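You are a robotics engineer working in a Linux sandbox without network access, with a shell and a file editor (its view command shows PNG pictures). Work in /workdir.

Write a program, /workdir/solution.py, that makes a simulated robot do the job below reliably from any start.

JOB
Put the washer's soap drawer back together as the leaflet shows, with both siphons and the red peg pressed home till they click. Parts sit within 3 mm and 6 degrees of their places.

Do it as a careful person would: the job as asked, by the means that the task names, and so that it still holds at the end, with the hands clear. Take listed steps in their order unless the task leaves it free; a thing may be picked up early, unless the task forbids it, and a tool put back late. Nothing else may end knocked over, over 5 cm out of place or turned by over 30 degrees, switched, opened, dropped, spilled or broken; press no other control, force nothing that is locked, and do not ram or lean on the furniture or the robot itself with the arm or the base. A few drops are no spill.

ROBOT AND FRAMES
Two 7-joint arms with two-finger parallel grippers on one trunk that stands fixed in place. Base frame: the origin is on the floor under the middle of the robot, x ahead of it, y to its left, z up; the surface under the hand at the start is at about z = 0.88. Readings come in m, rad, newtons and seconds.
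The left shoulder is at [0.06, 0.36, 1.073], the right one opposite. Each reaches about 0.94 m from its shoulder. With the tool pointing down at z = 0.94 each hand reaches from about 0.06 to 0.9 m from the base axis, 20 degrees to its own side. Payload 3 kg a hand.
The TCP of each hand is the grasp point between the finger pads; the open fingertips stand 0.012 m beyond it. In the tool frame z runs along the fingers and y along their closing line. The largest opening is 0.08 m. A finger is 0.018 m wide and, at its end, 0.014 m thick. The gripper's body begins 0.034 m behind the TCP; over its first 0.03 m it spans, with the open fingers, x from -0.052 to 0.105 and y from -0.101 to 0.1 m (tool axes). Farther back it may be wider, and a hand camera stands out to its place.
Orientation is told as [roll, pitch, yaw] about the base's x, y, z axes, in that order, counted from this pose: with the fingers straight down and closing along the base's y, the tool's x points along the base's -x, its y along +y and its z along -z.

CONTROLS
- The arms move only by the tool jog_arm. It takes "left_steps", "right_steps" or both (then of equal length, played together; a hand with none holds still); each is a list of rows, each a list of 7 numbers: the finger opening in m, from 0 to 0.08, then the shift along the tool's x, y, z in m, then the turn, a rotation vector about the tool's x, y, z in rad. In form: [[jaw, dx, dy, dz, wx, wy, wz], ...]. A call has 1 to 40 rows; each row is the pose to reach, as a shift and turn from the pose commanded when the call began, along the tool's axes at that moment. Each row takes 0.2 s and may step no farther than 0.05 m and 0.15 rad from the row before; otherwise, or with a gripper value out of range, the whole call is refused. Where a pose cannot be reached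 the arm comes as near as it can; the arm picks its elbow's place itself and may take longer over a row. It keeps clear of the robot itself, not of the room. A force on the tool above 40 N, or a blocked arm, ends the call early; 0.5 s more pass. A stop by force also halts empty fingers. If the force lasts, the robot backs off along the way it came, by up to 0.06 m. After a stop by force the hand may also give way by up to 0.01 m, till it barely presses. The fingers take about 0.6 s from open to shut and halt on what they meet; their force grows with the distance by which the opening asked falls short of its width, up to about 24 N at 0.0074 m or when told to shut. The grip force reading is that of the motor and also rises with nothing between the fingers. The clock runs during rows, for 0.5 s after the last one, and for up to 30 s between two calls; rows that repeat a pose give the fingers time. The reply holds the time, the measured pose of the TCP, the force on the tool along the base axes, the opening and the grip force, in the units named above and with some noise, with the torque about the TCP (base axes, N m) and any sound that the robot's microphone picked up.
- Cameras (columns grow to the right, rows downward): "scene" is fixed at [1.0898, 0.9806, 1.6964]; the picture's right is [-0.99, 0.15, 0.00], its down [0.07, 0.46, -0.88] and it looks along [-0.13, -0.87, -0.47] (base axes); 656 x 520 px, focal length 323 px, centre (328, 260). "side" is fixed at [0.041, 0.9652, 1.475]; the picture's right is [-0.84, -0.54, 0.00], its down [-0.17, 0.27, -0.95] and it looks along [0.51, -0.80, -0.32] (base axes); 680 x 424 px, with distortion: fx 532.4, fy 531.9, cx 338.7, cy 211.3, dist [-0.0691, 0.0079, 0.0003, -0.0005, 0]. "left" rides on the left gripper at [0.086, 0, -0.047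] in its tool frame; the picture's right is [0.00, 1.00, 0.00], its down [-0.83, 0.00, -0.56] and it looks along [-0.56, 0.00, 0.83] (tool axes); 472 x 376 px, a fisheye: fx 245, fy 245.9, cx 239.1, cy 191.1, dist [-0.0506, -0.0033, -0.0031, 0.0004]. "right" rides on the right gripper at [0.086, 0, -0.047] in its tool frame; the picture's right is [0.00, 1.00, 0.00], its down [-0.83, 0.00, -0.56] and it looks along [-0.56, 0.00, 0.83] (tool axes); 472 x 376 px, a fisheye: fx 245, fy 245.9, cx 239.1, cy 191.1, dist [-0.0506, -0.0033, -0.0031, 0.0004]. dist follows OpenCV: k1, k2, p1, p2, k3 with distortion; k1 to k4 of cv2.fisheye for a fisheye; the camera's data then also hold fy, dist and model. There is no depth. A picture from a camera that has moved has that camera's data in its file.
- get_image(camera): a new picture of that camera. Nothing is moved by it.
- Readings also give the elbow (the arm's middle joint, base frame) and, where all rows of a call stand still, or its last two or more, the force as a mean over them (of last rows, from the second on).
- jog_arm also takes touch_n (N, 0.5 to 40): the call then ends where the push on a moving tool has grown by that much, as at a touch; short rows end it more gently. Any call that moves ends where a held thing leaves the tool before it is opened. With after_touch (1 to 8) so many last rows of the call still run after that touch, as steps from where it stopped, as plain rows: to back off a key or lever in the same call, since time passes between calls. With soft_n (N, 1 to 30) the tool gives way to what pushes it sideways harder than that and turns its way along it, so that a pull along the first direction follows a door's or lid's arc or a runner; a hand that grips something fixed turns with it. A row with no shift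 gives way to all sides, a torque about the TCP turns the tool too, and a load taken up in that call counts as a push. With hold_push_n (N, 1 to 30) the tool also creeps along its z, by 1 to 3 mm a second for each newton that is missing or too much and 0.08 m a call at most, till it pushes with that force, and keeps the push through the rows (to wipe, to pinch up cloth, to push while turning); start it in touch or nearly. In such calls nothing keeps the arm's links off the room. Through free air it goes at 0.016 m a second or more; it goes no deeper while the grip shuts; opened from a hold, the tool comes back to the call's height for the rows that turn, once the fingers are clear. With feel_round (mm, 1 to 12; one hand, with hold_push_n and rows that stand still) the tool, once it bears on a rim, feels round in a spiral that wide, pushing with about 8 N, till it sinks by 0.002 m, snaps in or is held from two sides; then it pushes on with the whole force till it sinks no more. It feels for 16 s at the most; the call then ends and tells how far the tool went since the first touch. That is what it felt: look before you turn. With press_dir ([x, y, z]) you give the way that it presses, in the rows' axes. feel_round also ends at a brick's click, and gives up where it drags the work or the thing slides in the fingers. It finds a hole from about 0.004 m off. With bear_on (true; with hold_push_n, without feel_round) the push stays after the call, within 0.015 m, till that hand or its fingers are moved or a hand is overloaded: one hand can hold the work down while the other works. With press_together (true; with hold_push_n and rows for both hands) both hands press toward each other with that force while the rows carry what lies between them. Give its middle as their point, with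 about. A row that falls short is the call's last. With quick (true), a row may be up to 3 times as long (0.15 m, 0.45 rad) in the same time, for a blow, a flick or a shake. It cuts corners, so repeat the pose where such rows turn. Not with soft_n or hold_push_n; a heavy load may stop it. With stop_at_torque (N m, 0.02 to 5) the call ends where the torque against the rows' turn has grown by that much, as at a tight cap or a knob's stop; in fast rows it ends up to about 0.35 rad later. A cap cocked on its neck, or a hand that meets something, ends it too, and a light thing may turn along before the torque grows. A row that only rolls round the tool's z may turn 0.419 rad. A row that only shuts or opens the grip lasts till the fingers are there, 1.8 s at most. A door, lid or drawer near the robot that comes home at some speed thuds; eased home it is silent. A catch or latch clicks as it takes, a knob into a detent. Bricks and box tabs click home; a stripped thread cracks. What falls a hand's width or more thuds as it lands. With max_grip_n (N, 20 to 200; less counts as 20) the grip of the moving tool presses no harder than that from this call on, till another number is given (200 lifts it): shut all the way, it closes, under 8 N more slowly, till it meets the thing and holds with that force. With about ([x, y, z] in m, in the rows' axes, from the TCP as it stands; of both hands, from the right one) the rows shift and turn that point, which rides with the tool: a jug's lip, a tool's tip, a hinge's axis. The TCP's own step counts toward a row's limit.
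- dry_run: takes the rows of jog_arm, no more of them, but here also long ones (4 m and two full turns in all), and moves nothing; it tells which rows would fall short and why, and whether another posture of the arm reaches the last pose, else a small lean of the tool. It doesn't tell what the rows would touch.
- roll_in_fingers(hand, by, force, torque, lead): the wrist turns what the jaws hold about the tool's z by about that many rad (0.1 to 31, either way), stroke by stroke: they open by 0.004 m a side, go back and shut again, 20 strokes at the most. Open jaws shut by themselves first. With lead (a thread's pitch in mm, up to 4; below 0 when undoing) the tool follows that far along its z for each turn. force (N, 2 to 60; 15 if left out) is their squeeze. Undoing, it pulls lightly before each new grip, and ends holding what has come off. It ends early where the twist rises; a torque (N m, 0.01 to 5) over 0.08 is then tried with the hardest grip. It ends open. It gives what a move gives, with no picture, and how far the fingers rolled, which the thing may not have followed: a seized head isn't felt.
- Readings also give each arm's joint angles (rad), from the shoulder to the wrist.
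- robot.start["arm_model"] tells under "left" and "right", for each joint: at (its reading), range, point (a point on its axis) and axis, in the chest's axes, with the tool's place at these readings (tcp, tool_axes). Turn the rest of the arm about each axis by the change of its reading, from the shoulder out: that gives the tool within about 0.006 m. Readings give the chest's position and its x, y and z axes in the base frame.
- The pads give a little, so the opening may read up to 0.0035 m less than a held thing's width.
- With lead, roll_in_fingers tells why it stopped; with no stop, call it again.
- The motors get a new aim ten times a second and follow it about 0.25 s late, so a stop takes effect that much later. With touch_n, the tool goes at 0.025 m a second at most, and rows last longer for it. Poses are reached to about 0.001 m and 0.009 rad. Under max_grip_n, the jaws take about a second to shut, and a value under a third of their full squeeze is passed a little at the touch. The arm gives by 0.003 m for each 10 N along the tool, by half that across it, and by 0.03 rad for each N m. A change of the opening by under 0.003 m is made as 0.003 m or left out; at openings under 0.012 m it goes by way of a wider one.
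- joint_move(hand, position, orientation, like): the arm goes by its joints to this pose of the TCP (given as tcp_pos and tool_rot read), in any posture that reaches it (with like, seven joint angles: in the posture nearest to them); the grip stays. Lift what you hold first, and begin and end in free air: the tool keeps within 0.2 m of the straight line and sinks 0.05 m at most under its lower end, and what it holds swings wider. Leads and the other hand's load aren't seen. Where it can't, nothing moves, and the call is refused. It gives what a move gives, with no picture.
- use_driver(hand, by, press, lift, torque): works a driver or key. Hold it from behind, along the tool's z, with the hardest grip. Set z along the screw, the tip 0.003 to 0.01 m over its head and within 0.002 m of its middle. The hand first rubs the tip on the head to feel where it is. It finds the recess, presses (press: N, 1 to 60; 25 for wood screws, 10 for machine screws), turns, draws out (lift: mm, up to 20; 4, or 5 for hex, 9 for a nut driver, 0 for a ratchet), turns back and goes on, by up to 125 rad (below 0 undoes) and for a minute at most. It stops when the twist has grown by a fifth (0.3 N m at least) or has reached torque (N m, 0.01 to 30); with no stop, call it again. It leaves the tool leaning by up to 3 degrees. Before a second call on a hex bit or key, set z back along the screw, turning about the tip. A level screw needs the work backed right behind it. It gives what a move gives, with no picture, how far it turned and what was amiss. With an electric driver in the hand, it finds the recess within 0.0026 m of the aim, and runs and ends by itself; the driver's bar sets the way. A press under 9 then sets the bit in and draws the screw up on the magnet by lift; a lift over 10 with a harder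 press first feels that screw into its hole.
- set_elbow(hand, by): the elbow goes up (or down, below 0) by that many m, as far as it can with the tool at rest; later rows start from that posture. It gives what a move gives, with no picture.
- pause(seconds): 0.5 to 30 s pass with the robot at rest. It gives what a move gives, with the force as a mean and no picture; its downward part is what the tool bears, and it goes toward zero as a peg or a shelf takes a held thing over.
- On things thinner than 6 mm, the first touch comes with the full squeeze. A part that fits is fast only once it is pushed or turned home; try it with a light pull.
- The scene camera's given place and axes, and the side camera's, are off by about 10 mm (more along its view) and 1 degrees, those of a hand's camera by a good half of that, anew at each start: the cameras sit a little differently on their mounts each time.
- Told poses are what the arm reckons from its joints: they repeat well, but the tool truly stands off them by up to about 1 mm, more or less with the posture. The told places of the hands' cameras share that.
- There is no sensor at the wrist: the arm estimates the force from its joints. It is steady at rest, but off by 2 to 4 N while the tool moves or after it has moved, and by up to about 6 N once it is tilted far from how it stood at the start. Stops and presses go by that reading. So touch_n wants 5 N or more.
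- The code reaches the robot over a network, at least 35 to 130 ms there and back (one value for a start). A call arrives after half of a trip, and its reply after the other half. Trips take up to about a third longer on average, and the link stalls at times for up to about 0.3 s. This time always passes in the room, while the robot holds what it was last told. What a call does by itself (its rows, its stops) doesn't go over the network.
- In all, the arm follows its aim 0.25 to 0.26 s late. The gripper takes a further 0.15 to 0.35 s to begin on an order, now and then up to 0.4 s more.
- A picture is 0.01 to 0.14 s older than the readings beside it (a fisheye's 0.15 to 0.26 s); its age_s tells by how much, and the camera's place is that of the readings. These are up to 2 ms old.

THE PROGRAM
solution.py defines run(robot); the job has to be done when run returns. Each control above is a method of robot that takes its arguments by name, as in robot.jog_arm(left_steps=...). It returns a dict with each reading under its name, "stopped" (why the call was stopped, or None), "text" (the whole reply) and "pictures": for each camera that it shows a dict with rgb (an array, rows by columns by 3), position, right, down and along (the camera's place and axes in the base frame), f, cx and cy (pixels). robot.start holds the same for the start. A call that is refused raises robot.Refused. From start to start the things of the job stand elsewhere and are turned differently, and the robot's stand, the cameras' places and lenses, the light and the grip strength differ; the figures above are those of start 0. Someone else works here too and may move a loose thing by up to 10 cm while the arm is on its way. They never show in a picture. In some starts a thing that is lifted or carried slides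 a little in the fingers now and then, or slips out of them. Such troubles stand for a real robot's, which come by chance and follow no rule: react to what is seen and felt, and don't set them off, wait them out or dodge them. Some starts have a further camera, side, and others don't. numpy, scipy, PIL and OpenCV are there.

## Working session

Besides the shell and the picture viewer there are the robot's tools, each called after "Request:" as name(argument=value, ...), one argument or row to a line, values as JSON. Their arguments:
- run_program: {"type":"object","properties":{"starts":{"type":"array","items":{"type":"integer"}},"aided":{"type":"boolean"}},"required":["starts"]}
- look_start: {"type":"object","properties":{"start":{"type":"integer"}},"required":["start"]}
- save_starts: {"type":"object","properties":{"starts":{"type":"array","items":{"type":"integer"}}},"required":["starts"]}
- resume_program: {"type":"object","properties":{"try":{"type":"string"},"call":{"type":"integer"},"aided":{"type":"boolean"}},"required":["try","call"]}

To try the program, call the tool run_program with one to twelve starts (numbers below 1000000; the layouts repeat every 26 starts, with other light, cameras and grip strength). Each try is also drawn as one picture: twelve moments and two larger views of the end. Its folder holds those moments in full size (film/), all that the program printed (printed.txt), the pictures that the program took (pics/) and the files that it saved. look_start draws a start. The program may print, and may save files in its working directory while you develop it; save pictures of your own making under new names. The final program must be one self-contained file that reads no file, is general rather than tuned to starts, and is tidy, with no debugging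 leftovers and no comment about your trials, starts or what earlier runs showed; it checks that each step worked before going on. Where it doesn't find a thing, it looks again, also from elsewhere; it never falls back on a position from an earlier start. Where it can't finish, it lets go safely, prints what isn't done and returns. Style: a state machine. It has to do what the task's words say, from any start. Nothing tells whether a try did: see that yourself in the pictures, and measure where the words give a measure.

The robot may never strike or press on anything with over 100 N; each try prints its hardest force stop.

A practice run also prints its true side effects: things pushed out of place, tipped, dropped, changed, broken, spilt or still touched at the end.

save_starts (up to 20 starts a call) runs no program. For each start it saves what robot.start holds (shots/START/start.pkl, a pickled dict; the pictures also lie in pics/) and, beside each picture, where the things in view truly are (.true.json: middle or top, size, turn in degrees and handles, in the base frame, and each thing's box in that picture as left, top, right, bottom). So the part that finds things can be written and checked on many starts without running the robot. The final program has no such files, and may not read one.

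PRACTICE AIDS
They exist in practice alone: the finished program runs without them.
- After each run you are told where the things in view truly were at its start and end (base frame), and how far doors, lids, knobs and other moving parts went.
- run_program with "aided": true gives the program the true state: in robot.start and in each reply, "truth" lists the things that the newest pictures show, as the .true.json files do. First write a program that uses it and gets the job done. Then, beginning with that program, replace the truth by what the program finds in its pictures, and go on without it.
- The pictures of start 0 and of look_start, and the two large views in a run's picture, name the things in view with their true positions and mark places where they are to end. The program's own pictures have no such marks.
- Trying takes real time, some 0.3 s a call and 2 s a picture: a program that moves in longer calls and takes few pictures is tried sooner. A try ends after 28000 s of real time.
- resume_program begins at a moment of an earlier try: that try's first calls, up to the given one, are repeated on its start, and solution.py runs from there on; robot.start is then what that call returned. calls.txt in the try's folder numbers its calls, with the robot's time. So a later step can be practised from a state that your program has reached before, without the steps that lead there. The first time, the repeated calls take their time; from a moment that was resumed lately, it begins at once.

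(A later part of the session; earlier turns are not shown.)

```bash
cd /workdir && cat src/c_view.py src/d_find.py
```

```text
# ---------------------------------------------------------------------------
# Pictures, and fitting shapes to their edges
# ---------------------------------------------------------------------------

def within(value, low, high, soft):
    return np.clip(np.minimum(value - low, high - value) / soft + 0.5, 0, 1)


# Hue from and to (degrees), and the least saturation.
HUES = {"pink": (-55, -6, 0.2), "red": (-5, 15, 0.48), "yellow": (41, 66, 0.5), "green": (72, 135, 0.28),
        "teal": (155, 199, 0.28), "blue": (206, 238, 0.28), "purple": (250, 290, 0.25)}


def colour_match(rgb, colour, on_drawer):
    """How well each pixel shows the colour, from 0 to 1. In front of the drawer, grey has to be darker to count."""
    hue, saturation, value = np.moveaxis(cv2.cvtColor(rgb / np.float32(255), cv2.COLOR_RGB2HSV), -1, 0)
    if colour in HUES:
        low, high, least = HUES[colour]
        least = least * np.clip((1.15 - value) / 0.4, 0.5, 1)
        return within((hue + 60) % 360 - 60, low, high, 4) * within(saturation, least, 2, 0.1) * (value > 0.02)
    warmth = (rgb[..., 0] - rgb[..., 2]) / (rgb.max(-1) + 1)
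    plain = within(saturation + 0.3 * value, -1, 0.41, 0.08)
    if colour == "grey":
        return plain * within(value, 0.13, np.where(on_drawer, 0.3, 0.72), 0.06) * within(warmth, -0.15, 1, 0.06)
    dark = within(value, -1, np.where(on_drawer, 0.22, 0.32), 0.06) * within(saturation * value, -1, 0.08, 0.02)
    return np.maximum(dark, plain * within(value, 0, 0.6, 0.1) * within(warmth, -0.25, 0.1, 0.06) * ~on_drawer)


class View:
    """A picture of a hand's camera.

    frame is the camera's pose, hides is what may stand in its way, support is how well it bears out the drawer's pose.
    """

    def __init__(self, picture, hand):
        self.hand = hand
        self.rgb = np.asarray(picture["rgb"])
        self.smooth = cv2.GaussianBlur(self.rgb.astype(np.float32), (0, 0), 0.6)
        self.focal = np.array([picture["f"], picture.get("fy", picture["f"])])
        self.centre = np.array([picture["cx"], picture["cy"]])
        self.bend = np.array(picture.get("dist", np.zeros(4)), float)[:4]
        u, _, vt = np.linalg.svd(np.array([picture["right"], picture["down"], picture["along"]], float).T)
        self.told = pose(picture["position"], u @ vt)
        self.frame = self.told
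        self.hides, self.support = Boxes.join([]), np.nan
        self._white, self._on_drawer, self._on_wood, self._tints = None, None, None, {}

    @property
    def eye(self):
        return self.frame[:3, 3]

    def _bent(self, angle):
        square = angle * angle
        return angle * (1 + square * np.polyval(self.bend[::-1], square))

    def pixels(self, points):
        local = (points - self.eye) @ self.frame[:3, :3]
        off = size(local[..., :2])[..., None] + 1e-12
        angle = np.minimum(np.arctan2(off, local[..., 2:]), 1.4)
        return self.centre + self.focal * self._bent(angle) * local[..., :2] / off

    def rays(self, pixels):
        flat = (pixels - self.centre) / self.focal
        off = size(flat)[..., None] + 1e-12
        angle = off.copy()
        for _ in range(8):
            angle += off - self._bent(angle)
        return np.concatenate([np.sin(angle) * flat / off, np.cos(angle)], -1) @ self.frame[:3, :3].T

    def inside(self, pixels):
        limit = np.array(self.rgb.shape[1::-1]) - 4
        return np.all((pixels > 3) & (pixels < limit), -1) & (size((pixels - self.centre) / self.focal) < 0.96)

    def clear(self, points, others=None):
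        """Whether neither the robot nor those other boxes stand between the camera and each point."""
        rays = self.eye - points
        return Boxes.join([self.hides, others]).depth(points, unit(rays)) > size(rays)

    def sample(self, image, pixels):
        pixels = pixels.astype(np.float32)
        return cv2.remap(image, pixels[..., 0], pixels[..., 1], cv2.INTER_LINEAR, borderMode=cv2.BORDER_REPLICATE)

    def set_backdrop(self, white, drawer, foreign):
        """Notes the camera's colour cast, and which pixels show the drawer and which the bare bench."""
        rows, columns = self.rgb.shape[:2]
        pixels = np.mgrid[1.5:rows:4, 1.5:columns:4][::-1].transpose(1, 2, 0)
        rays = self.rays(pixels).reshape(-1, 3)
        on_drawer = np.isfinite(BODY.solid.grown(2 * MM).at(drawer).depth(self.eye, rays))
        on_wood = (np.isfinite(TABLE.at(drawer).depth(self.eye, rays)) & self.inside(pixels).ravel()
                   & np.isinf(Boxes.join([self.hides, foreign]).depth(self.eye, rays)))
        self._on_drawer, self._on_wood = [cv2.resize(np.uint8(mask).reshape(pixels.shape[:2]), (columns, rows)) > 0
                                          for mask in (on_drawer, on_wood)]
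        self._white, self._tints = np.float32(white), {}

    def tint(self, colour):
        """How well each pixel shows that colour. Grey and black away from the wood tell nothing: 0.5."""
        if colour not in self._tints:
            match = colour_match(self.smooth / self._white, colour, self._on_drawer)
            self._tints[colour] = np.float32(match if colour in HUES else np.where(self._on_wood, match, np.minimum(match, 0.5)))
        return self._tints[colour]


class Edges:
    """The points of a shape's edges that a view shows, and where the picture has them."""

    def __init__(self, view, shape, t, reach, others=None, colour=None, creases=True):
        self.view = view
        toward = unit(spot(inverse(t), view.eye) - shape.points)
        a, b = np.sum(toward * shape.face_a, 1), np.sum(toward * shape.face_b, 1)
        outline = a * b < 0
        pick = np.nonzero(outline | (shape.sharp & (np.minimum(a, b) > 0) & creases))[0]
        pick = pick[np.abs(np.sum(toward[pick] * shape.along[pick], 1)) < 0.97]
        pick = pick[view.inside(view.pixels(apply(t, shape.points[pick])))]
        pick = pick[np.isinf(shape.core.depth(shape.points[pick], toward[pick]))]
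        pick = pick[view.clear(apply(t, shape.points[pick] + toward[pick] * MM), others)]
        outward = unit(shape.face_a[pick] + shape.face_b[pick])
        if not creases:
            free = np.isinf(shape.core.depth(shape.points[pick] + outward * MM, -toward[pick]))
            pick, outward = pick[free], outward[free]
        self.index, self.points = pick, shape.points[pick]
        self.normal, self.found, self.weight = np.zeros((len(pick), 2)), np.zeros((len(pick), 2)), np.zeros(len(pick))
        if len(pick):
            pixels = view.pixels(apply(t, self.points))
            along = unit(view.pixels(apply(t, self.points + 0.1 * MM * shape.along[pick])) - pixels)
            self.normal = along[:, ::-1] * (-1, 1)
            out = view.pixels(apply(t, self.points + 0.1 * MM * outward)) - pixels
            self.normal *= np.where(np.sum(out * self.normal, 1) < 0, -1, 1)[:, None]
            self._search(pixels, along, reach, colour, outline[pick] & (not creases))

    def _search(self, pixels, along, reach, colour, bordering):
        steps = np.arange(-reach - 2, reach + 2.01, 0.25)
        line = pixels[:, None] + steps[:, None] * self.normal[:, None]
        profile = sum(self.view.sample(self.view.smooth, line + k * along[:, None]) for k in (-1, 0, 1)) / 3
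        slope = size(profile[:, 4:] - profile[:, :-4])[:, 5:-5]
        steps, middle = steps[8:-8], slope[:, 1:-1]
        score = middle * (middle >= slope[:, :-2]) * (middle > slope[:, 2:]) * np.exp(-0.5 * (steps / reach) ** 2)
        if colour:
            tint = self.view.sample(self.view.tint(colour), line)
            step = np.clip((tint[:, :-16] - tint[:, 16:] - 0.1) / 0.4, 0, 1)
            score *= np.where(bordering[:, None], step, 1)
        rows, best = np.arange(len(pixels)), score.argmax(1)
        before, peak, after = slope[rows, best], slope[rows, best + 1], slope[rows, best + 2]
        offset = steps[best] + 0.25 * np.clip(0.5 * (before - after) / (before - 2 * peak + after - 1e-9), -1, 1)
        self.found = pixels + offset[:, None] * self.normal
        self.weight = np.clip((score[rows, best] - 4) / 10, 0, 1)

    def misses(self, t):
        return np.sum((self.view.pixels(apply(t, self.points)) - self.found) * self.normal, -1)

    def system(self, t, tolerance):
        """Normal equations for a small shift and turn of t along its own axes."""
        miss = self.misses(t)
        slopes = (self.misses(t @ nudge(np.eye(6) * 1e-5)) - miss) / 1e-5
        weight = self.weight / (1 + (miss / tolerance) ** 2) ** 2 / EDGE_NOISE ** 2
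        return (slopes * weight) @ slopes.T, (slopes * weight) @ miss


EDGE_NOISE = 0.8


class Fit:
    """A shape's pose, fitted to the edges in some views, starting from and held near a guess.

    The spread tells how far the pose may differ from the guess: six numbers along and about the axes of
    the frame `about` (the shape's own if not given); play adds to it in the shape's own frame.
    support is the share of edge points that agree.
    """

    def __init__(self, views, shape, guess, spread, about=None, reaches=(4, 2.5, 1.5, 1.5), start=None, play=(0,) * 6, **how):
        link = np.eye(4) if about is None else inverse(guess) @ about
        carry = np.zeros((6, 6))
        carry[:3, :3] = carry[3:, 3:] = link[:3, :3]
        carry[:3, 3:] = np.cross(link[:3, 3], link[:3, :3].T).T
        prior = np.linalg.inv(carry @ np.diag(np.square(spread)) @ carry.T + np.diag(np.square(play)))
        self.pose = guess if start is None else start
        for reach in reaches:
            self.edges = [Edges(view, shape, self.pose, reach, **how) for view in views]
            for _ in range(3):
                systems = [e.system(self.pose, max(0.6, reach * 0.6)) for e in self.edges]
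                self.knowledge = sum((s[0] for s in systems), np.zeros((6, 6)))
                pull = sum(s[1] for s in systems) + prior @ difference(guess, self.pose)
                self.pose = self.pose @ nudge(-np.linalg.solve(self.knowledge + prior, pull))
        agree = np.concatenate([(np.abs(e.misses(self.pose)) < 0.9) * (e.weight > 0.3) for e in self.edges] + [[]])
        self.count = len(agree)
        self.support = agree.sum() / max(self.count, 1)



# ---------------------------------------------------------------------------
# Finding the drawer, and the cameras' places on the hands
# ---------------------------------------------------------------------------

def drawer_guesses(view):
    """Places where the picture, laid flat at the height of the rim, shows a pale box with wood all round."""
    cell = 5 * MM
    x, y = np.meshgrid(np.arange(0.2, 1.15, cell), np.arange(-0.75, 0.75, cell))
    points = np.stack([x, y, np.full_like(x, BOARD_TOP + RIM * MM)], -1)
    pixels = view.pixels(points)
    seen = (view.inside(pixels) & view.clear(points.reshape(-1, 3)).reshape(x.shape)).astype(np.float32)
    red, _, blue = np.moveaxis(view.sample(view.smooth, pixels), -1, 0)
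    warmth = (red - blue) / (red + blue + 1)
    wood = np.median(warmth[(seen > 0) & (x < 0.8)])
    warmth = np.where(red + blue > 70, np.abs(warmth - wood + 0.2), 0.1).clip(0, 0.2).astype(np.float32)

    def mean(mask):
        mask = (mask / mask.sum()).astype(np.float32)
        share = cv2.filter2D(seen, -1, mask)
        return np.where(share > 0.5, cv2.filter2D(warmth * seen, -1, mask) / (share + 1e-6), np.nan)

    across = np.arange(-36, 37) * cell / MM
    yaws, scores = np.arange(0, 180, 5) * DEG, []
    for yaw in yaws:
        u = across * math.cos(yaw) + across[:, None] * math.sin(yaw)
        v = across[:, None] * math.cos(yaw) - across * math.sin(yaw)
        beyond = np.maximum(np.abs(u) - 113, np.abs(v) - 63)
        sides = [mean((beyond > 0) & (beyond < 50) & side) for side in (u > 113, u < -113, v > 63, v < -63)]
        scores.append(np.min(sides, 0) + np.mean(sides, 0) - 3 * mean(beyond < 0))
    scores, guesses = np.nan_to_num(np.array(scores), nan=-1), []
    for _ in range(3):
        k, *best = np.unravel_index(scores.argmax(), scores.shape)
        place = np.array([x[tuple(best)], y[tuple(best)], BOARD_TOP])
        guesses += [pose(place, turn(EZ * (yaws[k] + flip))) for flip in (0, math.pi)]
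        scores[:, np.hypot(x - place[0], y - place[1]) < 0.05] = -1
    return guesses


def fit_drawer(view, guess, doubts):
    """The best fit of the drawer in one picture, from starting points ever farther from the guess."""
    spread = (0.02, 0.02, 0.01, 0.015, 0.015, 0.1)
    fits = [Fit([view], BODY, guess, spread, reaches=(5, 3, 2, 1.5))]
    for doubt in doubts:
        if max(fit.support for fit in fits) < 0.8:
            fits += [Fit([view], BODY, guess @ pose((x, y, 0)), spread, reaches=(6, 4, 3, 2, 1.5))
                     for x, y in itertools.product((-doubt, 0, doubt), repeat=2) if x or y]
    return max(fits, key=lambda fit: fit.support)


def find_drawer(views):
    """The drawer's fit in each of the pictures, where all of them together show it best."""
    best = max((fit_drawer(view, guess, [9 * MM]) for view in views for guess in drawer_guesses(view)),
               key=lambda fit: fit.support)
    ways = [[fit_drawer(view, guess, [6 * MM, 14 * MM]) for view in views] for guess in (best.pose, best.pose @ ABOUT_TURN)]
    return max(ways, key=lambda fits: sum(fit.support for fit in fits))


class Calibration:
    """The drawer's pose and each camera's place on its hand, from all pictures of the drawer so far."""

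    ARM_ERROR = np.array([0.5 * MM] * 3 + [0.0015] * 3)
    SPREAD = np.concatenate([[0.05, 0.05, 0.3 * MM, 0.001, 0.001, 0.3]] + [[0.004, 0.004, 0.008] + [0.01] * 3] * 2)

    def __init__(self, guess):
        self.level = pose([*guess[:2, 3], BOARD_TOP], axes_from(EZ, guess[:3, 0]))
        self.values, self.sights = np.zeros(18), []

    def _poses(self, values):
        drawer, *mounts = nudge(values.reshape(3, 6))
        return self.level @ drawer, dict(zip(HANDS, mounts))

    @property
    def drawer(self):
        return self._poses(self.values)[0]

    @property
    def mounts(self):
        return self._poses(self.values)[1]

    def add(self, view, fit):
        doubt = np.linalg.inv(fit.knowledge + np.eye(6)) + np.diag(self.ARM_ERROR ** 2)
        self.sights.append((view.hand, view.told, inverse(view.frame) @ fit.pose, np.linalg.cholesky(np.linalg.inv(doubt)).T))
        self.values = least_squares(self._misses, self.values, loss="soft_l1", f_scale=3, x_scale=self.SPREAD).x

    def _misses(self, values):
        drawer, mounts = self._poses(values)
        return np.concatenate([values / self.SPREAD] + [weight @ difference(told @ mounts[hand] @ seen, drawer)
                                                        for hand, told, seen, weight in self.sights])


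def white_of(view, drawer):
    """The camera's colour cast, from how it shows the white drawer."""
    points = np.random.default_rng(0).uniform((-0.1, -0.05, 0.045), (0.1, 0.05, 0.046), (400, 3))
    colours = view.sample(view.smooth, view.pixels(apply(drawer, points))[None])[0] + 1
    colours = colours[np.argsort(colours.max(1))[40:240]]
    return np.median(colours / colours.mean(1, keepdims=True), 0)


def fit_leaflet(views, drawer, others):
    """The leaflet's pose, from the outline of its face."""
    guess = drawer @ LEAFLET_GUESS
    fits = [Fit(views, LEAFLET_SHEET, guess @ LEAFLET_FACE, (0.03, 0.03, 0.001, 0.002, 0.002, 0.08), about=guess,
                start=guess @ nudge((x, y, 0, 0, 0, yaw)) @ LEAFLET_FACE, reaches=(10, 6, 3, 2), others=others)
            for x, y, yaw in itertools.product((-0.012, 0.012), (-0.012, 0, 0.012), (-0.04, 0.04))]
    best = max(fits, key=lambda fit: fit.support)
    return best.pose @ inverse(LEAFLET_FACE), best.support


# ---------------------------------------------------------------------------
# Finding a part by its colour and outline
# ---------------------------------------------------------------------------

def coloured_spots(views, kind, drawer, others, count):
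    """Points over the bench at which all the views that can see them show the part's colour."""
    rng = np.random.default_rng(0)
    points = [np.zeros((0, 3))]
    for view in views:
        pixels = np.argwhere(view.tint(kind.colour) > 0.6)[:, ::-1].astype(float)
        pixels = rng.permutation(pixels[view.inside(pixels)])[:3000]
        rays = view.rays(pixels)
        heights = BOARD_TOP + rng.uniform(-8, 60, len(rays)) * MM
        some = view.eye + rays * ((heights - view.eye[2]) / np.minimum(rays[:, 2], -0.05))[:, None]
        some = some[WORKPLACE.at(drawer).distance(some)[:, 0] < 0]
        points.append(some[view.clear(some, others)][:400])
    points = np.concatenate(points)
    if not len(points):
        return []
    shown, hidden = np.zeros(len(points)), np.zeros(len(points))
    for view in views:
        pixels = view.pixels(points)
        seen = view.inside(pixels) & view.clear(points, others)
        tint = view.sample(view.tint(kind.colour), pixels[None])[0]
        shown, hidden = shown + seen * tint, hidden + seen * (1 - tint)
    merit, spots = (shown / (shown + hidden + 1)) ** 4, []
    best = np.argsort(-merit)[:1200]
    points, merit = points[best], merit[best]
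    apartness = size(points[:, None] - points) / kind.shape.radius
    while len(spots) < count and merit.max() > 0.02:
        group = apartness[np.argmax(merit * np.sqrt((apartness < 0.8) @ merit))] < 0.8
        spots.append(np.average(points[group], 0, merit[group]))
        merit[group | (size(points - spots[-1]) < kind.shape.radius)] = 0
    return spots


def telling_views(views, point, others, count):
    """The views that show the surroundings of a point from nearest and from the most different sides."""
    around = point + np.random.default_rng(0).normal(size=(30, 3)) * 8 * MM
    around[:, 2] = np.maximum(around[:, 2], point[2])
    worth = np.array([np.mean(view.inside(view.pixels(around)) & view.clear(around, others))
                      / max(size(view.eye - point), 0.12) for view in views])
    ways, chosen = unit(np.array([view.eye for view in views]) - point), []
    while len(chosen) < count and worth.max() > 0.2:
        k = worth.argmax()
        chosen.append(views[k])
        worth *= np.clip(size(ways - ways[k]) / 0.6, 0.3, 1)
        worth[k] = 0
    return chosen


class Silhouette:
    """Rays of some views round a point, each marked by whether it shows the part's colour."""

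    def __init__(self, views, kind, point, others, count=350):
        rng = np.random.default_rng(0)
        self.kind, rows = kind, [(np.zeros((0, 3)),) * 2 + (np.zeros(0),) * 3]
        for view in views:
            tint = view.tint(kind.colour)
            scale = view.focal[0] * kind.shape.radius / size(view.eye - point)
            pixels = view.pixels(point) + rng.uniform(-1.7, 1.7, (8000, 2)) * scale
            pixels = pixels[view.inside(pixels)]
            if len(pixels) < count:
                continue
            near = view.sample(cv2.blur(tint, (int(scale / 3) | 1,) * 2), pixels[None])[0]
            chance = 0.12 + np.minimum(near * 4, 1)
            chance *= min(count / chance.sum(), 1)
            pick = rng.random(len(pixels)) < chance
            rays = view.rays(pixels[pick])
            rows.append((np.tile(view.eye, (len(rays), 1)), rays, view.sample(tint, pixels[None, pick])[0], 1 / chance[pick],
                         Boxes.join([view.hides, others]).depth(view.eye, rays)))
        self.origins, self.rays, self.tints, self.weights, self.free = map(np.concatenate, zip(*rows))

    def _hits(self, poses):
        free = np.minimum(self.free, self.kind.shiny.at(poses).depth(self.origins, self.rays) - MM)
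        return self.kind.shape.solid.at(poses).depth(self.origins, self.rays) < free

    def score(self, poses):
        return self._hits(poses) @ (self.weights * (2 * self.tints - 1))

    def share(self, t):
        """How much of the part's image at that pose has its colour."""
        weights = self._hits(t) * self.weights
        return weights @ self.tints / (weights.sum() + 20)


def likely_poses(silhouette, kind, point):
    """Poses round a point that match the silhouette: the best ones, and the best turned over in every way."""
    rng = np.random.default_rng(0)
    centred = pose(-kind.shape.middle)

    def improved(poses, spread, tries):
        steps = rng.normal(size=(len(poses), tries, 6)) * spread * np.array([kind.shape.radius] * 3 + [0.8] * 3)
        steps[:, ::2, 3:] = 0
        steps[:, 0] = 0
        trials = poses[:, None] @ nudge(steps)
        scores = silhouette.score(trials @ centred)
        return trials[np.arange(len(poses)), scores.argmax(1)], scores.max(1)

    def quarters(turns):
        return turn(np.array(turns) * math.pi / 2)

    lying = quarters([(0, 0, 0), (2, 0, 0), (0, 1, 0), (0, -1, 0), (1, 0, 0), (-1, 0, 0)])[:3 if kind.round else 6]
    axes = (spins(24)[:, None, :3, :3] @ lying).reshape(-1, 3, 3)
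    poses = pose(point, np.concatenate([axes, Rotation.random(60 if kind.round else 150, random_state=rng).as_matrix()]))
    scores = silhouette.score(poses @ centred)
    for count, spread in ((24, 0.2), (16, 0.16), (10, 0.13), (6, 0.1), (4, 0.08), (3, 0.06), (3, 0.05)):
        poses, scores = improved(poses[unlike(poses, scores, kind, count)], spread, 200 // count)
    over = quarters([(2, 0, 0)] if kind.round else [(1, 0, 0), (2, 0, 0), (3, 0, 0), (0, 2, 0), (0, 0, 2)])
    poses = np.concatenate([poses, poses[scores.argmax()] @ pose(axes=over)])
    for spread in (0.1, 0.07, 0.05, 0.035, 0.025, 0.02):
        poses, scores = improved(poses, spread, 25)
    return list(poses[unlike(poses, scores, kind, 5)] @ centred)


def apart(a, b, kind):
    """The distance and the angle between poses of a part, its symmetry aside."""
    distance = size(spot(a, kind.shape.middle) - spot(b, kind.shape.middle))
    if kind.round:
        return distance, np.arccos(np.clip(np.sum(a[..., :3, 2] * b[..., :3, 2], -1), -1, 1))
    return distance, size(difference(a[..., None, :, :], b[..., None, :, :] @ kind.spins)[..., 3:]).min(-1)


def levelled(t, kind):
    """The same pose, but a round part spun so that its y is level."""
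    return pose(t[:3, 3], axes_from(t[:3, 2], EZ + 0.01 * EX)) if kind.round else t


def settled(t, shape, bench):
    """A resting part's pose, raised out of the bench where the fit has sunk it in."""
    sunk = -BENCH.distance(apply(inverse(bench) @ t, shape.points)).min()
    return raised(t, np.clip(sunk - 0.2 * MM, 0, 3 * MM))


def unlike(poses, scores, kind, count):
    left, keep = np.argsort(-scores), []
    while len(left) and len(keep) < count:
        keep.append(left[0])
        left = left[apart(poses[left], poses[left[0]], kind)[1] > 0.45]
    return np.array(keep)


def fit_part(views, kind, guess, others, spread=(0.005,) * 3 + (0.12,) * 3, about=None, reach=5):
    """A part's fit near a guess: by all its edges at once, or by its outline first if that does better."""
    about = guess @ pose(kind.shape.middle) if about is None else about
    rough = Fit(views, kind.shape, guess, spread, about, reaches=(reach, reach * 0.6, 2.5), others=others,
                colour=kind.colour, creases=False)
    return max((Fit(views, kind.shape, guess, spread, about, reaches=(2, 1.5), others=others, start=start)
                for start in (rough.pose, guess)), key=lambda fit: fit.support)


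def unrest(kind, poses, others):
    """How far a part at these poses is from resting on something without being sunk in it, from 0 to 1."""
    sunk = -kind.shape.core.at(poses).gap(others)
    afloat = kind.shape.solid.at(poses).gap(others)
    return np.clip((np.maximum(sunk, afloat) - 2 * MM) / (8 * MM), 0, 1)


def search_part(views, kind, point, others, hints):
    """The best fit of a resting part near a point, with its merit (about 1.6 for a true one), or None."""
    views = telling_views(views, point, others, 4)
    if len(views) < 2:
        return None, 0
    silhouette = Silhouette(views, kind, point, others)
    guesses = likely_poses(silhouette, kind, point)
    guesses += [hint for hint in hints if size(spot(hint, kind.shape.middle) - point) < kind.shape.radius]
    fits = [fit_part(views, kind, guess, others) for guess in guesses]
    poses = np.array([fit.pose for fit in fits])
    scores = silhouette.score(poses)
    marks = np.array([fit.support * (fit.count > 20) for fit in fits]) - 0.6 * unrest(kind, poses, others)
    expected = sum(0.15 * (apart(poses, hint, kind)[0] < 4 * MM) * (apart(poses, hint, kind)[1] < 0.2) for hint in hints)
    k = np.argmax(scores / max(scores.max(), 1) + marks + expected + 0.06 * (poses[:, 2, 2] > 0.98))
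    return fits[k], silhouette.share(poses[k]) + marks[k]


def bore_evidence(view, t, others):
    """Above 0 where the view bears out which end of a siphon is the open one, below 0 where it speaks against it."""
    angles = np.arange(16) * math.pi / 8
    circle = np.stack([np.cos(angles), np.sin(angles), 0 * angles], 1)
    evidence = 0.0
    for end, z in ((1, 0), (-1, 39)):
        points = apply(t, (np.concatenate([circle * radius for radius in (1.5, 3.5, 7)]) + z * EZ) * MM)
        toward = view.eye - points.mean(0)
        pixels = -end * unit(toward) @ t[:3, 2] * view.focal[0] * 5 * MM / size(toward)
        if pixels > 1.5 and np.all(view.inside(view.pixels(points)) & view.clear(points + unit(toward) * 3 * MM, others)):
            light = view.sample(view.smooth, view.pixels(points)[None])[0].max(-1)
            share = np.percentile(light[:32], 25) / (np.median(light[32:]) + 1)
            evidence += end * pixels ** 2 * np.clip(0.72 - share, -0.25, 0.25)
    return evidence


def colour_share(view, kind, t, others):
    """How much of what the view would show of a part at that pose has its colour."""
    points = apply(t, kind.shape.filling)
    pixels = view.pixels(points)
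    seen = view.inside(pixels) & view.clear(points, Boxes.join([others, kind.shiny.at(t)]))
    return (view.sample(view.tint(kind.colour), pixels[None])[0] @ seen + 2) / (seen.sum() + 3)
```

```bash
cd /workdir && cat src/e_arm.py src/f_rig.py
```

```text
# ---------------------------------------------------------------------------
# The arms: kinematics and ways that keep clear of things
# ---------------------------------------------------------------------------

class Arm:
    """One arm's kinematics. Joint angles are (..., 7) arrays."""

    EASY = np.array([0.0, 0.2, 0.0, 1.7, 0.0, 1.2, -0.785])
    STRAIN = np.array([0.25, 0.25, 0.45, 0.15, 0.12, 0.15, 0.04])

    def __init__(self, start, hand):
        model = start["arm_model"][hand]
        chest = pose(start["chest position"], np.array(start["chest axes"]).T)
        self.at = np.array(model["at"])
        self.points = apply(chest, np.array(model["point"]))
        self.axes = unit(np.array(model["axis"])) @ chest[:3, :3].T
        x, _, z = np.array(model["tool_axes"])
        self.tool_at = chest @ pose(model["tcp"], axes_from(z, x))
        self.low, self.high = np.array(model["range"]).T + np.array([[0.06], [-0.06]])
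        self.low[[1, 3]], self.high[[3, 5]] = (-1.0, 0.58), (2.75, 2.5)
        self.skew = np.cross(np.eye(3), self.axes[:, None])
        self.limbs = self._limbs()
        self._gather_postures()

    def _limbs(self):
        """Boxes round the upper arm, elbow, forearm and wrist, with the joint that moves each."""
        shoulder, upper, elbow, wrist, flange = self.points[[1, 2, 3, 4, 6]]
        along = self.axes[4] * np.sign(self.axes[4] @ (wrist - elbow))
        up = -self.tool_at[:3, 2]
        limbs = [(2, upper, upper - shoulder, self.axes[3], [(-62, 62, -70, 70, -320, 40)]),
                 (3, elbow, along, self.axes[3], [(-140, 58, -115, 115, -58, 125)]),
                 (4, wrist, along, self.axes[5], [(-58, 58, -58, 70, -265, -140), (-40, 40, 35, 118, -200, 0), (-53, 53, 10, 131, -55, 53)]),
                 (5, wrist, up, self.axes[5], [(-50, 50, -58, 48, -52, 50), (44, 133, -52, 52, -52, 84)])]
        return [(joint, Boxes.spanning(spans).at(pose(origin, axes_from(z, np.cross(y, z)))))
                for joint, origin, z, y, spans in limbs]

    def _gather_postures(self):
        """A stock of postures over the bench, from which the search for joint angles begins."""
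        rng = np.random.default_rng(0)
        q = self.EASY + rng.normal(size=(120000, 7)) * (0.7, 0.6, 0.6, 0.6, 1.2, 0.8, 2.0)
        q = q[np.all((q > self.low) & (q < self.high), 1)]
        tools = np.concatenate([self.tool(some) for some in np.array_split(q, 20)])
        keep = (tools[:, 0, 3] > 0.25) & (np.abs(tools[:, 2, 3] - 1.1) < 0.35) & (tools[:, 2, 2] < 0.6)
        self.postures = q[keep]
        self.index = cKDTree(self._key(tools[keep]))

    @staticmethod
    def _key(tools):
        return np.concatenate([spot(tools, [0, 0, -0.2]), 0.25 * tools[:, :3, 2], 0.1 * tools[:, :3, 0]], 1)

    def chain(self, q):
        """How each link is displaced from where the model has it: (..., 7, 4, 4)."""
        angle = (q - self.at)[..., None, None]
        axes = np.eye(3) + np.sin(angle) * self.skew + (1 - np.cos(angle)) * (self.skew @ self.skew)
        links = pose(self.points - (axes @ self.points[..., None])[..., 0], axes)
        for k in range(1, 7):
            links[..., k, :, :] = links[..., k - 1, :, :] @ links[..., k, :, :]
        return links

    def tool(self, q):
        return self.chain(q)[..., 6, :, :] @ self.tool_at

    def boxes(self, q):
        links = self.chain(q)
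        return Boxes.join([boxes.at(links[..., joint, :, :]) for joint, boxes in self.limbs])

    def strain(self, q):
        room = np.minimum(q - self.low, self.high - q)
        return (q - self.EASY) ** 2 @ self.STRAIN + np.sum(np.maximum(0.3 - room, 0) ** 2, -1) * 8

    def solve(self, goals, q, rounds=5, ease=None):
        """Joint angles for the goals (n, 4, 4) by least motion from q, and whether they get there.

        With ease, the spare joint is used to take the strain off the posture.
        """
        q = np.array(q, float)
        for k in range(rounds + 1):
            links = self.chain(q)
            tools = links[:, 6] @ self.tool_at
            error = np.concatenate([goals[:, :3, 3] - tools[:, :3, 3],
                                    0.3 * turn_vector(goals[:, :3, :3] @ tools[:, :3, :3].transpose(0, 2, 1))], 1)
            if k == rounds:
                return q, size(error) < 0.5 * MM
            axes = (links[..., :3, :3] @ self.axes[..., None])[..., 0]
            points = (links[..., :3, :3] @ self.points[..., None])[..., 0] + links[..., :3, 3]
            slopes = np.concatenate([np.cross(axes, tools[:, None, :3, 3] - points), 0.3 * axes], 2)
            wish = np.zeros_like(q)
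            if ease is not None and k < rounds - 3:
                wish = (ease * self.STRAIN * (self.EASY - q) + 0.7 * np.maximum(self.low + 0.3 - q, 0)
                        - 0.7 * np.maximum(q - self.high + 0.3, 0))
            square = slopes.transpose(0, 2, 1) @ slopes + (1e-5 + 0.02 * np.sum(error ** 2, 1))[:, None, None] * np.eye(6)
            rest = error - np.einsum("nij,ni->nj", slopes, wish)
            step = wish + (slopes @ np.linalg.solve(square, rest[..., None]))[..., 0]
            q = np.clip(q + step / np.maximum(np.abs(step).max(1, keepdims=True) / 0.5, 1), self.low, self.high)

    def postures_for(self, goals, count):
        """Several postures for each goal, from relaxed to as they come: (n, count, 7), and which are valid."""
        seeds = self.postures[self.index.query(self._key(goals), range(1, count + 1))[1]]
        ease = np.tile(np.where(np.arange(count) < 2, 1.5, 0.05), len(goals))[:, None]
        q, ok = self.solve(np.repeat(goals, count, 0), seeds.reshape(-1, 7), 10, ease)
        return q.reshape(-1, count, 7), ok.reshape(-1, count)

    def follow(self, tools, q):
        """The postures that the arm takes along lines of poses (n, steps, 4, 4) from q, and which get through."""
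        path, ok = [], np.ones(len(q), bool)
        for k in range(tools.shape[1]):
            q, there = self.solve(tools[:, k], q, 3)
            path.append(q)
            ok &= there
        return np.stack(path, 1), ok


class Space:
    """The room that one arm has among fixed boxes, with its hand as `boxes` (tool frame, with any load)."""

    LIMB_MARGIN = 6 * MM
    LIMB_ROUNDING = 35 * MM
    TRAVEL_MARGIN = 10 * MM

    def __init__(self, arm, boxes, fixed):
        self.arm, self.boxes, self.fixed = arm, boxes, fixed

    def limb_gap(self, q):
        return self.arm.boxes(q).grown(-self.LIMB_ROUNDING).gap(self.fixed, 0.07) - self.LIMB_ROUNDING - self.LIMB_MARGIN

    def gap(self, q):
        return np.minimum(self.boxes.at(self.arm.tool(q)).gap(self.fixed), self.limb_gap(q))

    def _passable(self, a, b, ends):
        """Which straight ways from postures a to b (n, 7) are free; near the ends (posture, gap) less will do."""
        ok = np.ones(len(a), bool)
        count = int(np.max(np.abs(a - b) @ (0.8, 0.8, 0.5, 0.5, 0.25, 0.25, 0.12), initial=0) / 0.025) + 3
        shares = np.linspace(0, 1, count)
        coarse = np.gcd(np.arange(count) + 6, 12)
        for some in (shares[coarse == 12], shares[coarse == 4], shares[coarse % 4 > 0]):
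            q = a[ok, None] + some[:, None] * (b - a)[ok, None]
            need = np.full(q.shape[:2], self.TRAVEL_MARGIN)
            for end, gap in ends:
                need = np.minimum(need, gap - 0.5 * MM + 0.02 * np.abs(q - end).max(-1))
            ok[ok] = np.all(self.gap(q) >= need, 1) if ok.any() else False
        return ok

    def way(self, start, goal):
        """Postures that lead from start to goal without touching anything, or None."""
        ends = [(q, float(self.gap(q))) for q in (start, goal)]
        if self._passable(start[None], goal[None], ends)[0]:
            return [start, goal]
        rng = np.random.default_rng(1)
        trees = [[[start]], [[goal]]]
        for attempt in range(4):
            share = rng.uniform(-0.15, 1.15, (60, 1)).clip(0, 1)
            vias = start + share * (goal - start) + rng.normal(size=(60, 7)) * 0.15 * attempt
            lifted = self.arm.tool(vias)
            lifted[:, :3, 3] += rng.normal(size=(60, 3)) * 0.03 + rng.uniform(0.03, 0.25, (60, 1)) * EZ
            vias = self.arm.solve(lifted, vias.clip(self.arm.low, self.arm.high))[0]
            vias = vias[self.gap(vias) > self.TRAVEL_MARGIN]
            joined = []
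            for tree in trees if len(vias) else []:
                tips = np.array([branch[-1] for branch in tree])
                nearest = (size(vias[:, None] - tips) + np.array([0.3 * len(b) for b in tree])).argmin(1)
                free = self._passable(tips[nearest], vias, ends)
                joined.append({k: tree[nearest[k]] + [vias[k]] for k in np.nonzero(free)[0]})
                tree += joined[-1].values()
            ways = [joined[0][k] + joined[1][k][-2::-1] for k in joined[0] if k in joined[1]] if joined else []
            if ways:
                return min(ways, key=lambda way: size(np.diff(way, axis=0)).sum())
        return None


# ---------------------------------------------------------------------------
# The robot's controls
# ---------------------------------------------------------------------------

class Setback(Exception):
    """A step did not go as planned; the job looks at things anew and tries again."""


class Refusal(Setback):
    pass


class Rig:
    """Moves and pictures in terms of poses.

    mount corrects where each camera sits on its hand. drift corrects where a hand truly is, as its
    last picture of the drawer showed; it holds until the arm next goes elsewhere.
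    """

    SQUEEZE = 26

    def __init__(self, robot):
        self.robot, self.reply = robot, robot.start
        self.arms = {hand: Arm(robot.start, hand) for hand in HANDS}
        self.order = {hand: WIDE_OPEN for hand in HANDS}
        self.mount = {hand: np.eye(4) for hand in HANDS}
        self.drift = {hand: np.eye(4) for hand in HANDS}
        self.sounds = ""

    def told(self, hand):
        axes = Rotation.from_euler("xyz", self.reply[hand + "_tool_rot"]).as_matrix() @ TOOL_DOWN
        return pose(self.reply[hand + "_tcp_pos"], axes)

    def tool(self, hand):
        return self.drift[hand] @ self.told(hand)

    def joints(self, hand):
        return np.array(self.reply[hand + "_joint angles"])

    def opening(self, hand):
        return self.reply[hand + "_gripper_width"]

    def force(self, hand):
        return np.array(self.reply[hand + "_contact_force"])

    def _call(self, control, **arguments):
        try:
            self.reply = control(**arguments)
        except self.robot.Refused as refusal:
            raise Refusal(f"the robot refused a move: {refusal}")
        self.sounds += str(self.reply.get("heard") or "")
        return self.reply["stopped"]

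    def rows(self, hand, steps, **options):
        """Runs rows of shifts and turns along the tool's axes. Returns why they stopped, if they did."""
        rows = [[float(self.order[hand])] + [float(value) for value in step] for step in steps]
        return self._call(self.robot.jog_arm, **{hand + "_steps": rows}, **options)

    def line(self, hand, goal, pace, within=1.2 * MM, **options):
        """Goes straight to the goal, by pace metres a row, and makes up for a shortfall. Returns why it stopped, if it did."""
        stalls = 0
        for _ in range(4):
            whole = difference(self.tool(hand), goal)
            count = max(1, math.ceil(size(whole[:3]) / pace), math.ceil(size(whole[3:]) / min(8 * pace, 0.12)))
            stopped = self.rows(hand, np.arange(1, min(count, 40) + 1)[:, None] / count * whole, **options)
            stalls += size(difference(self.tool(hand), goal)[:3]) > 0.8 * size(whole[:3])
            if stopped or self.near(hand, goal, within) or stalls > 1:
                break
        return stopped

    def slide(self, hand, goal, pace, within=1.2 * MM, **options):
        stopped = self.line(hand, goal, pace, within, **options)
        if stopped or not self.near(hand, goal, 4 * MM):
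            raise Setback(f"the {hand} hand did not get through: {stopped or 'out of reach'}")

    def push(self, hand, way, farthest, force):
        """Pushes along a direction (base axes) in small steps, till it bears that force or has gone that far."""
        start, rest = self.tool(hand), self.force(hand)
        step = np.concatenate([way @ start[:3, :3] * MM, np.zeros(3)])
        for _ in range(25):
            bearing = (rest - self.force(hand)) @ way
            if bearing > force or (self.tool(hand) - start)[:3, 3] @ way > farthest:
                return
            if self.rows(hand, np.arange(1, np.clip((force - bearing) // 3, 1, 5) + 1)[:, None] * step):
                return

    def feel_down(self, hand, force, reach):
        """Bears straight down and feels round, that far, for a way in."""
        self.rows(hand, np.zeros((3, 6)), hold_push_n=force, feel_round=reach / MM, press_dir=(-self.tool(hand)[2, :3]).tolist())

    def heard_click(self):
        """Whether something has clicked since this was last asked."""
        sounds, self.sounds = self.sounds, ""
        return "snap" in sounds or "click" in sounds

    def near(self, hand, goal, within):
        miss = difference(self.tool(hand), goal)
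        return size(miss[:3]) < within and size(miss[3:]) < 10 * within

    def grip(self, hand, opening):
        if abs(self.order[hand] - min(opening, WIDE_OPEN)) > 0.1 * MM:
            self.order[hand] = min(opening, WIDE_OPEN)
            self.rows(hand, np.zeros((1, 6)), max_grip_n=self.SQUEEZE)
            self.rest()
        return self.opening(hand)

    def rest(self):
        self._call(self.robot.pause, seconds=0.5)

    def swing(self, hand, way, goal):
        """Goes by the joints through these postures to the goal, in pieces that bend little. False if refused."""
        self.drift[hand] = np.eye(4)
        stops = []
        for a, b in zip(way, way[1:]):
            count = max(1, math.ceil(np.max(np.abs(b - a) * (1.2, 1.2, 1.2, 1.2, 1, 1, 0.4))))
            stops += [a + (b - a) * k / count for k in range(1, count + 1)]
        for q, tool in zip(stops, [*self.arms[hand].tool(np.array(stops))[:-1], goal]):
            angles = Rotation.from_matrix(tool[:3, :3] @ TOOL_DOWN).as_euler("xyz")
            try:
                stopped = self._call(self.robot.joint_move, hand=hand, position=tool[:3, 3].tolist(),
                                     orientation=angles.tolist(), like=q.tolist())
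            except Refusal:
                return False
            if stopped or not self.near(hand, tool, 6 * MM):
                raise Setback(f"the {hand} arm did not get through: {stopped or 'out of reach'}")
        return True

    def picture(self, hand):
        self.rest()
        view = View(self.robot.get_image(camera=hand)["pictures"][hand], hand)
        view.frame = self.drift[hand] @ view.told @ self.mount[hand]
        other = OTHER[hand]
        view.hides = Boxes.join([Boxes.join([fingers(self.opening(hand)), PALM]).at(self.tool(hand)),
                                 hand_boxes(self.opening(other)).at(self.tool(other)), self.arms[other].boxes(self.joints(other))])
        return view
```

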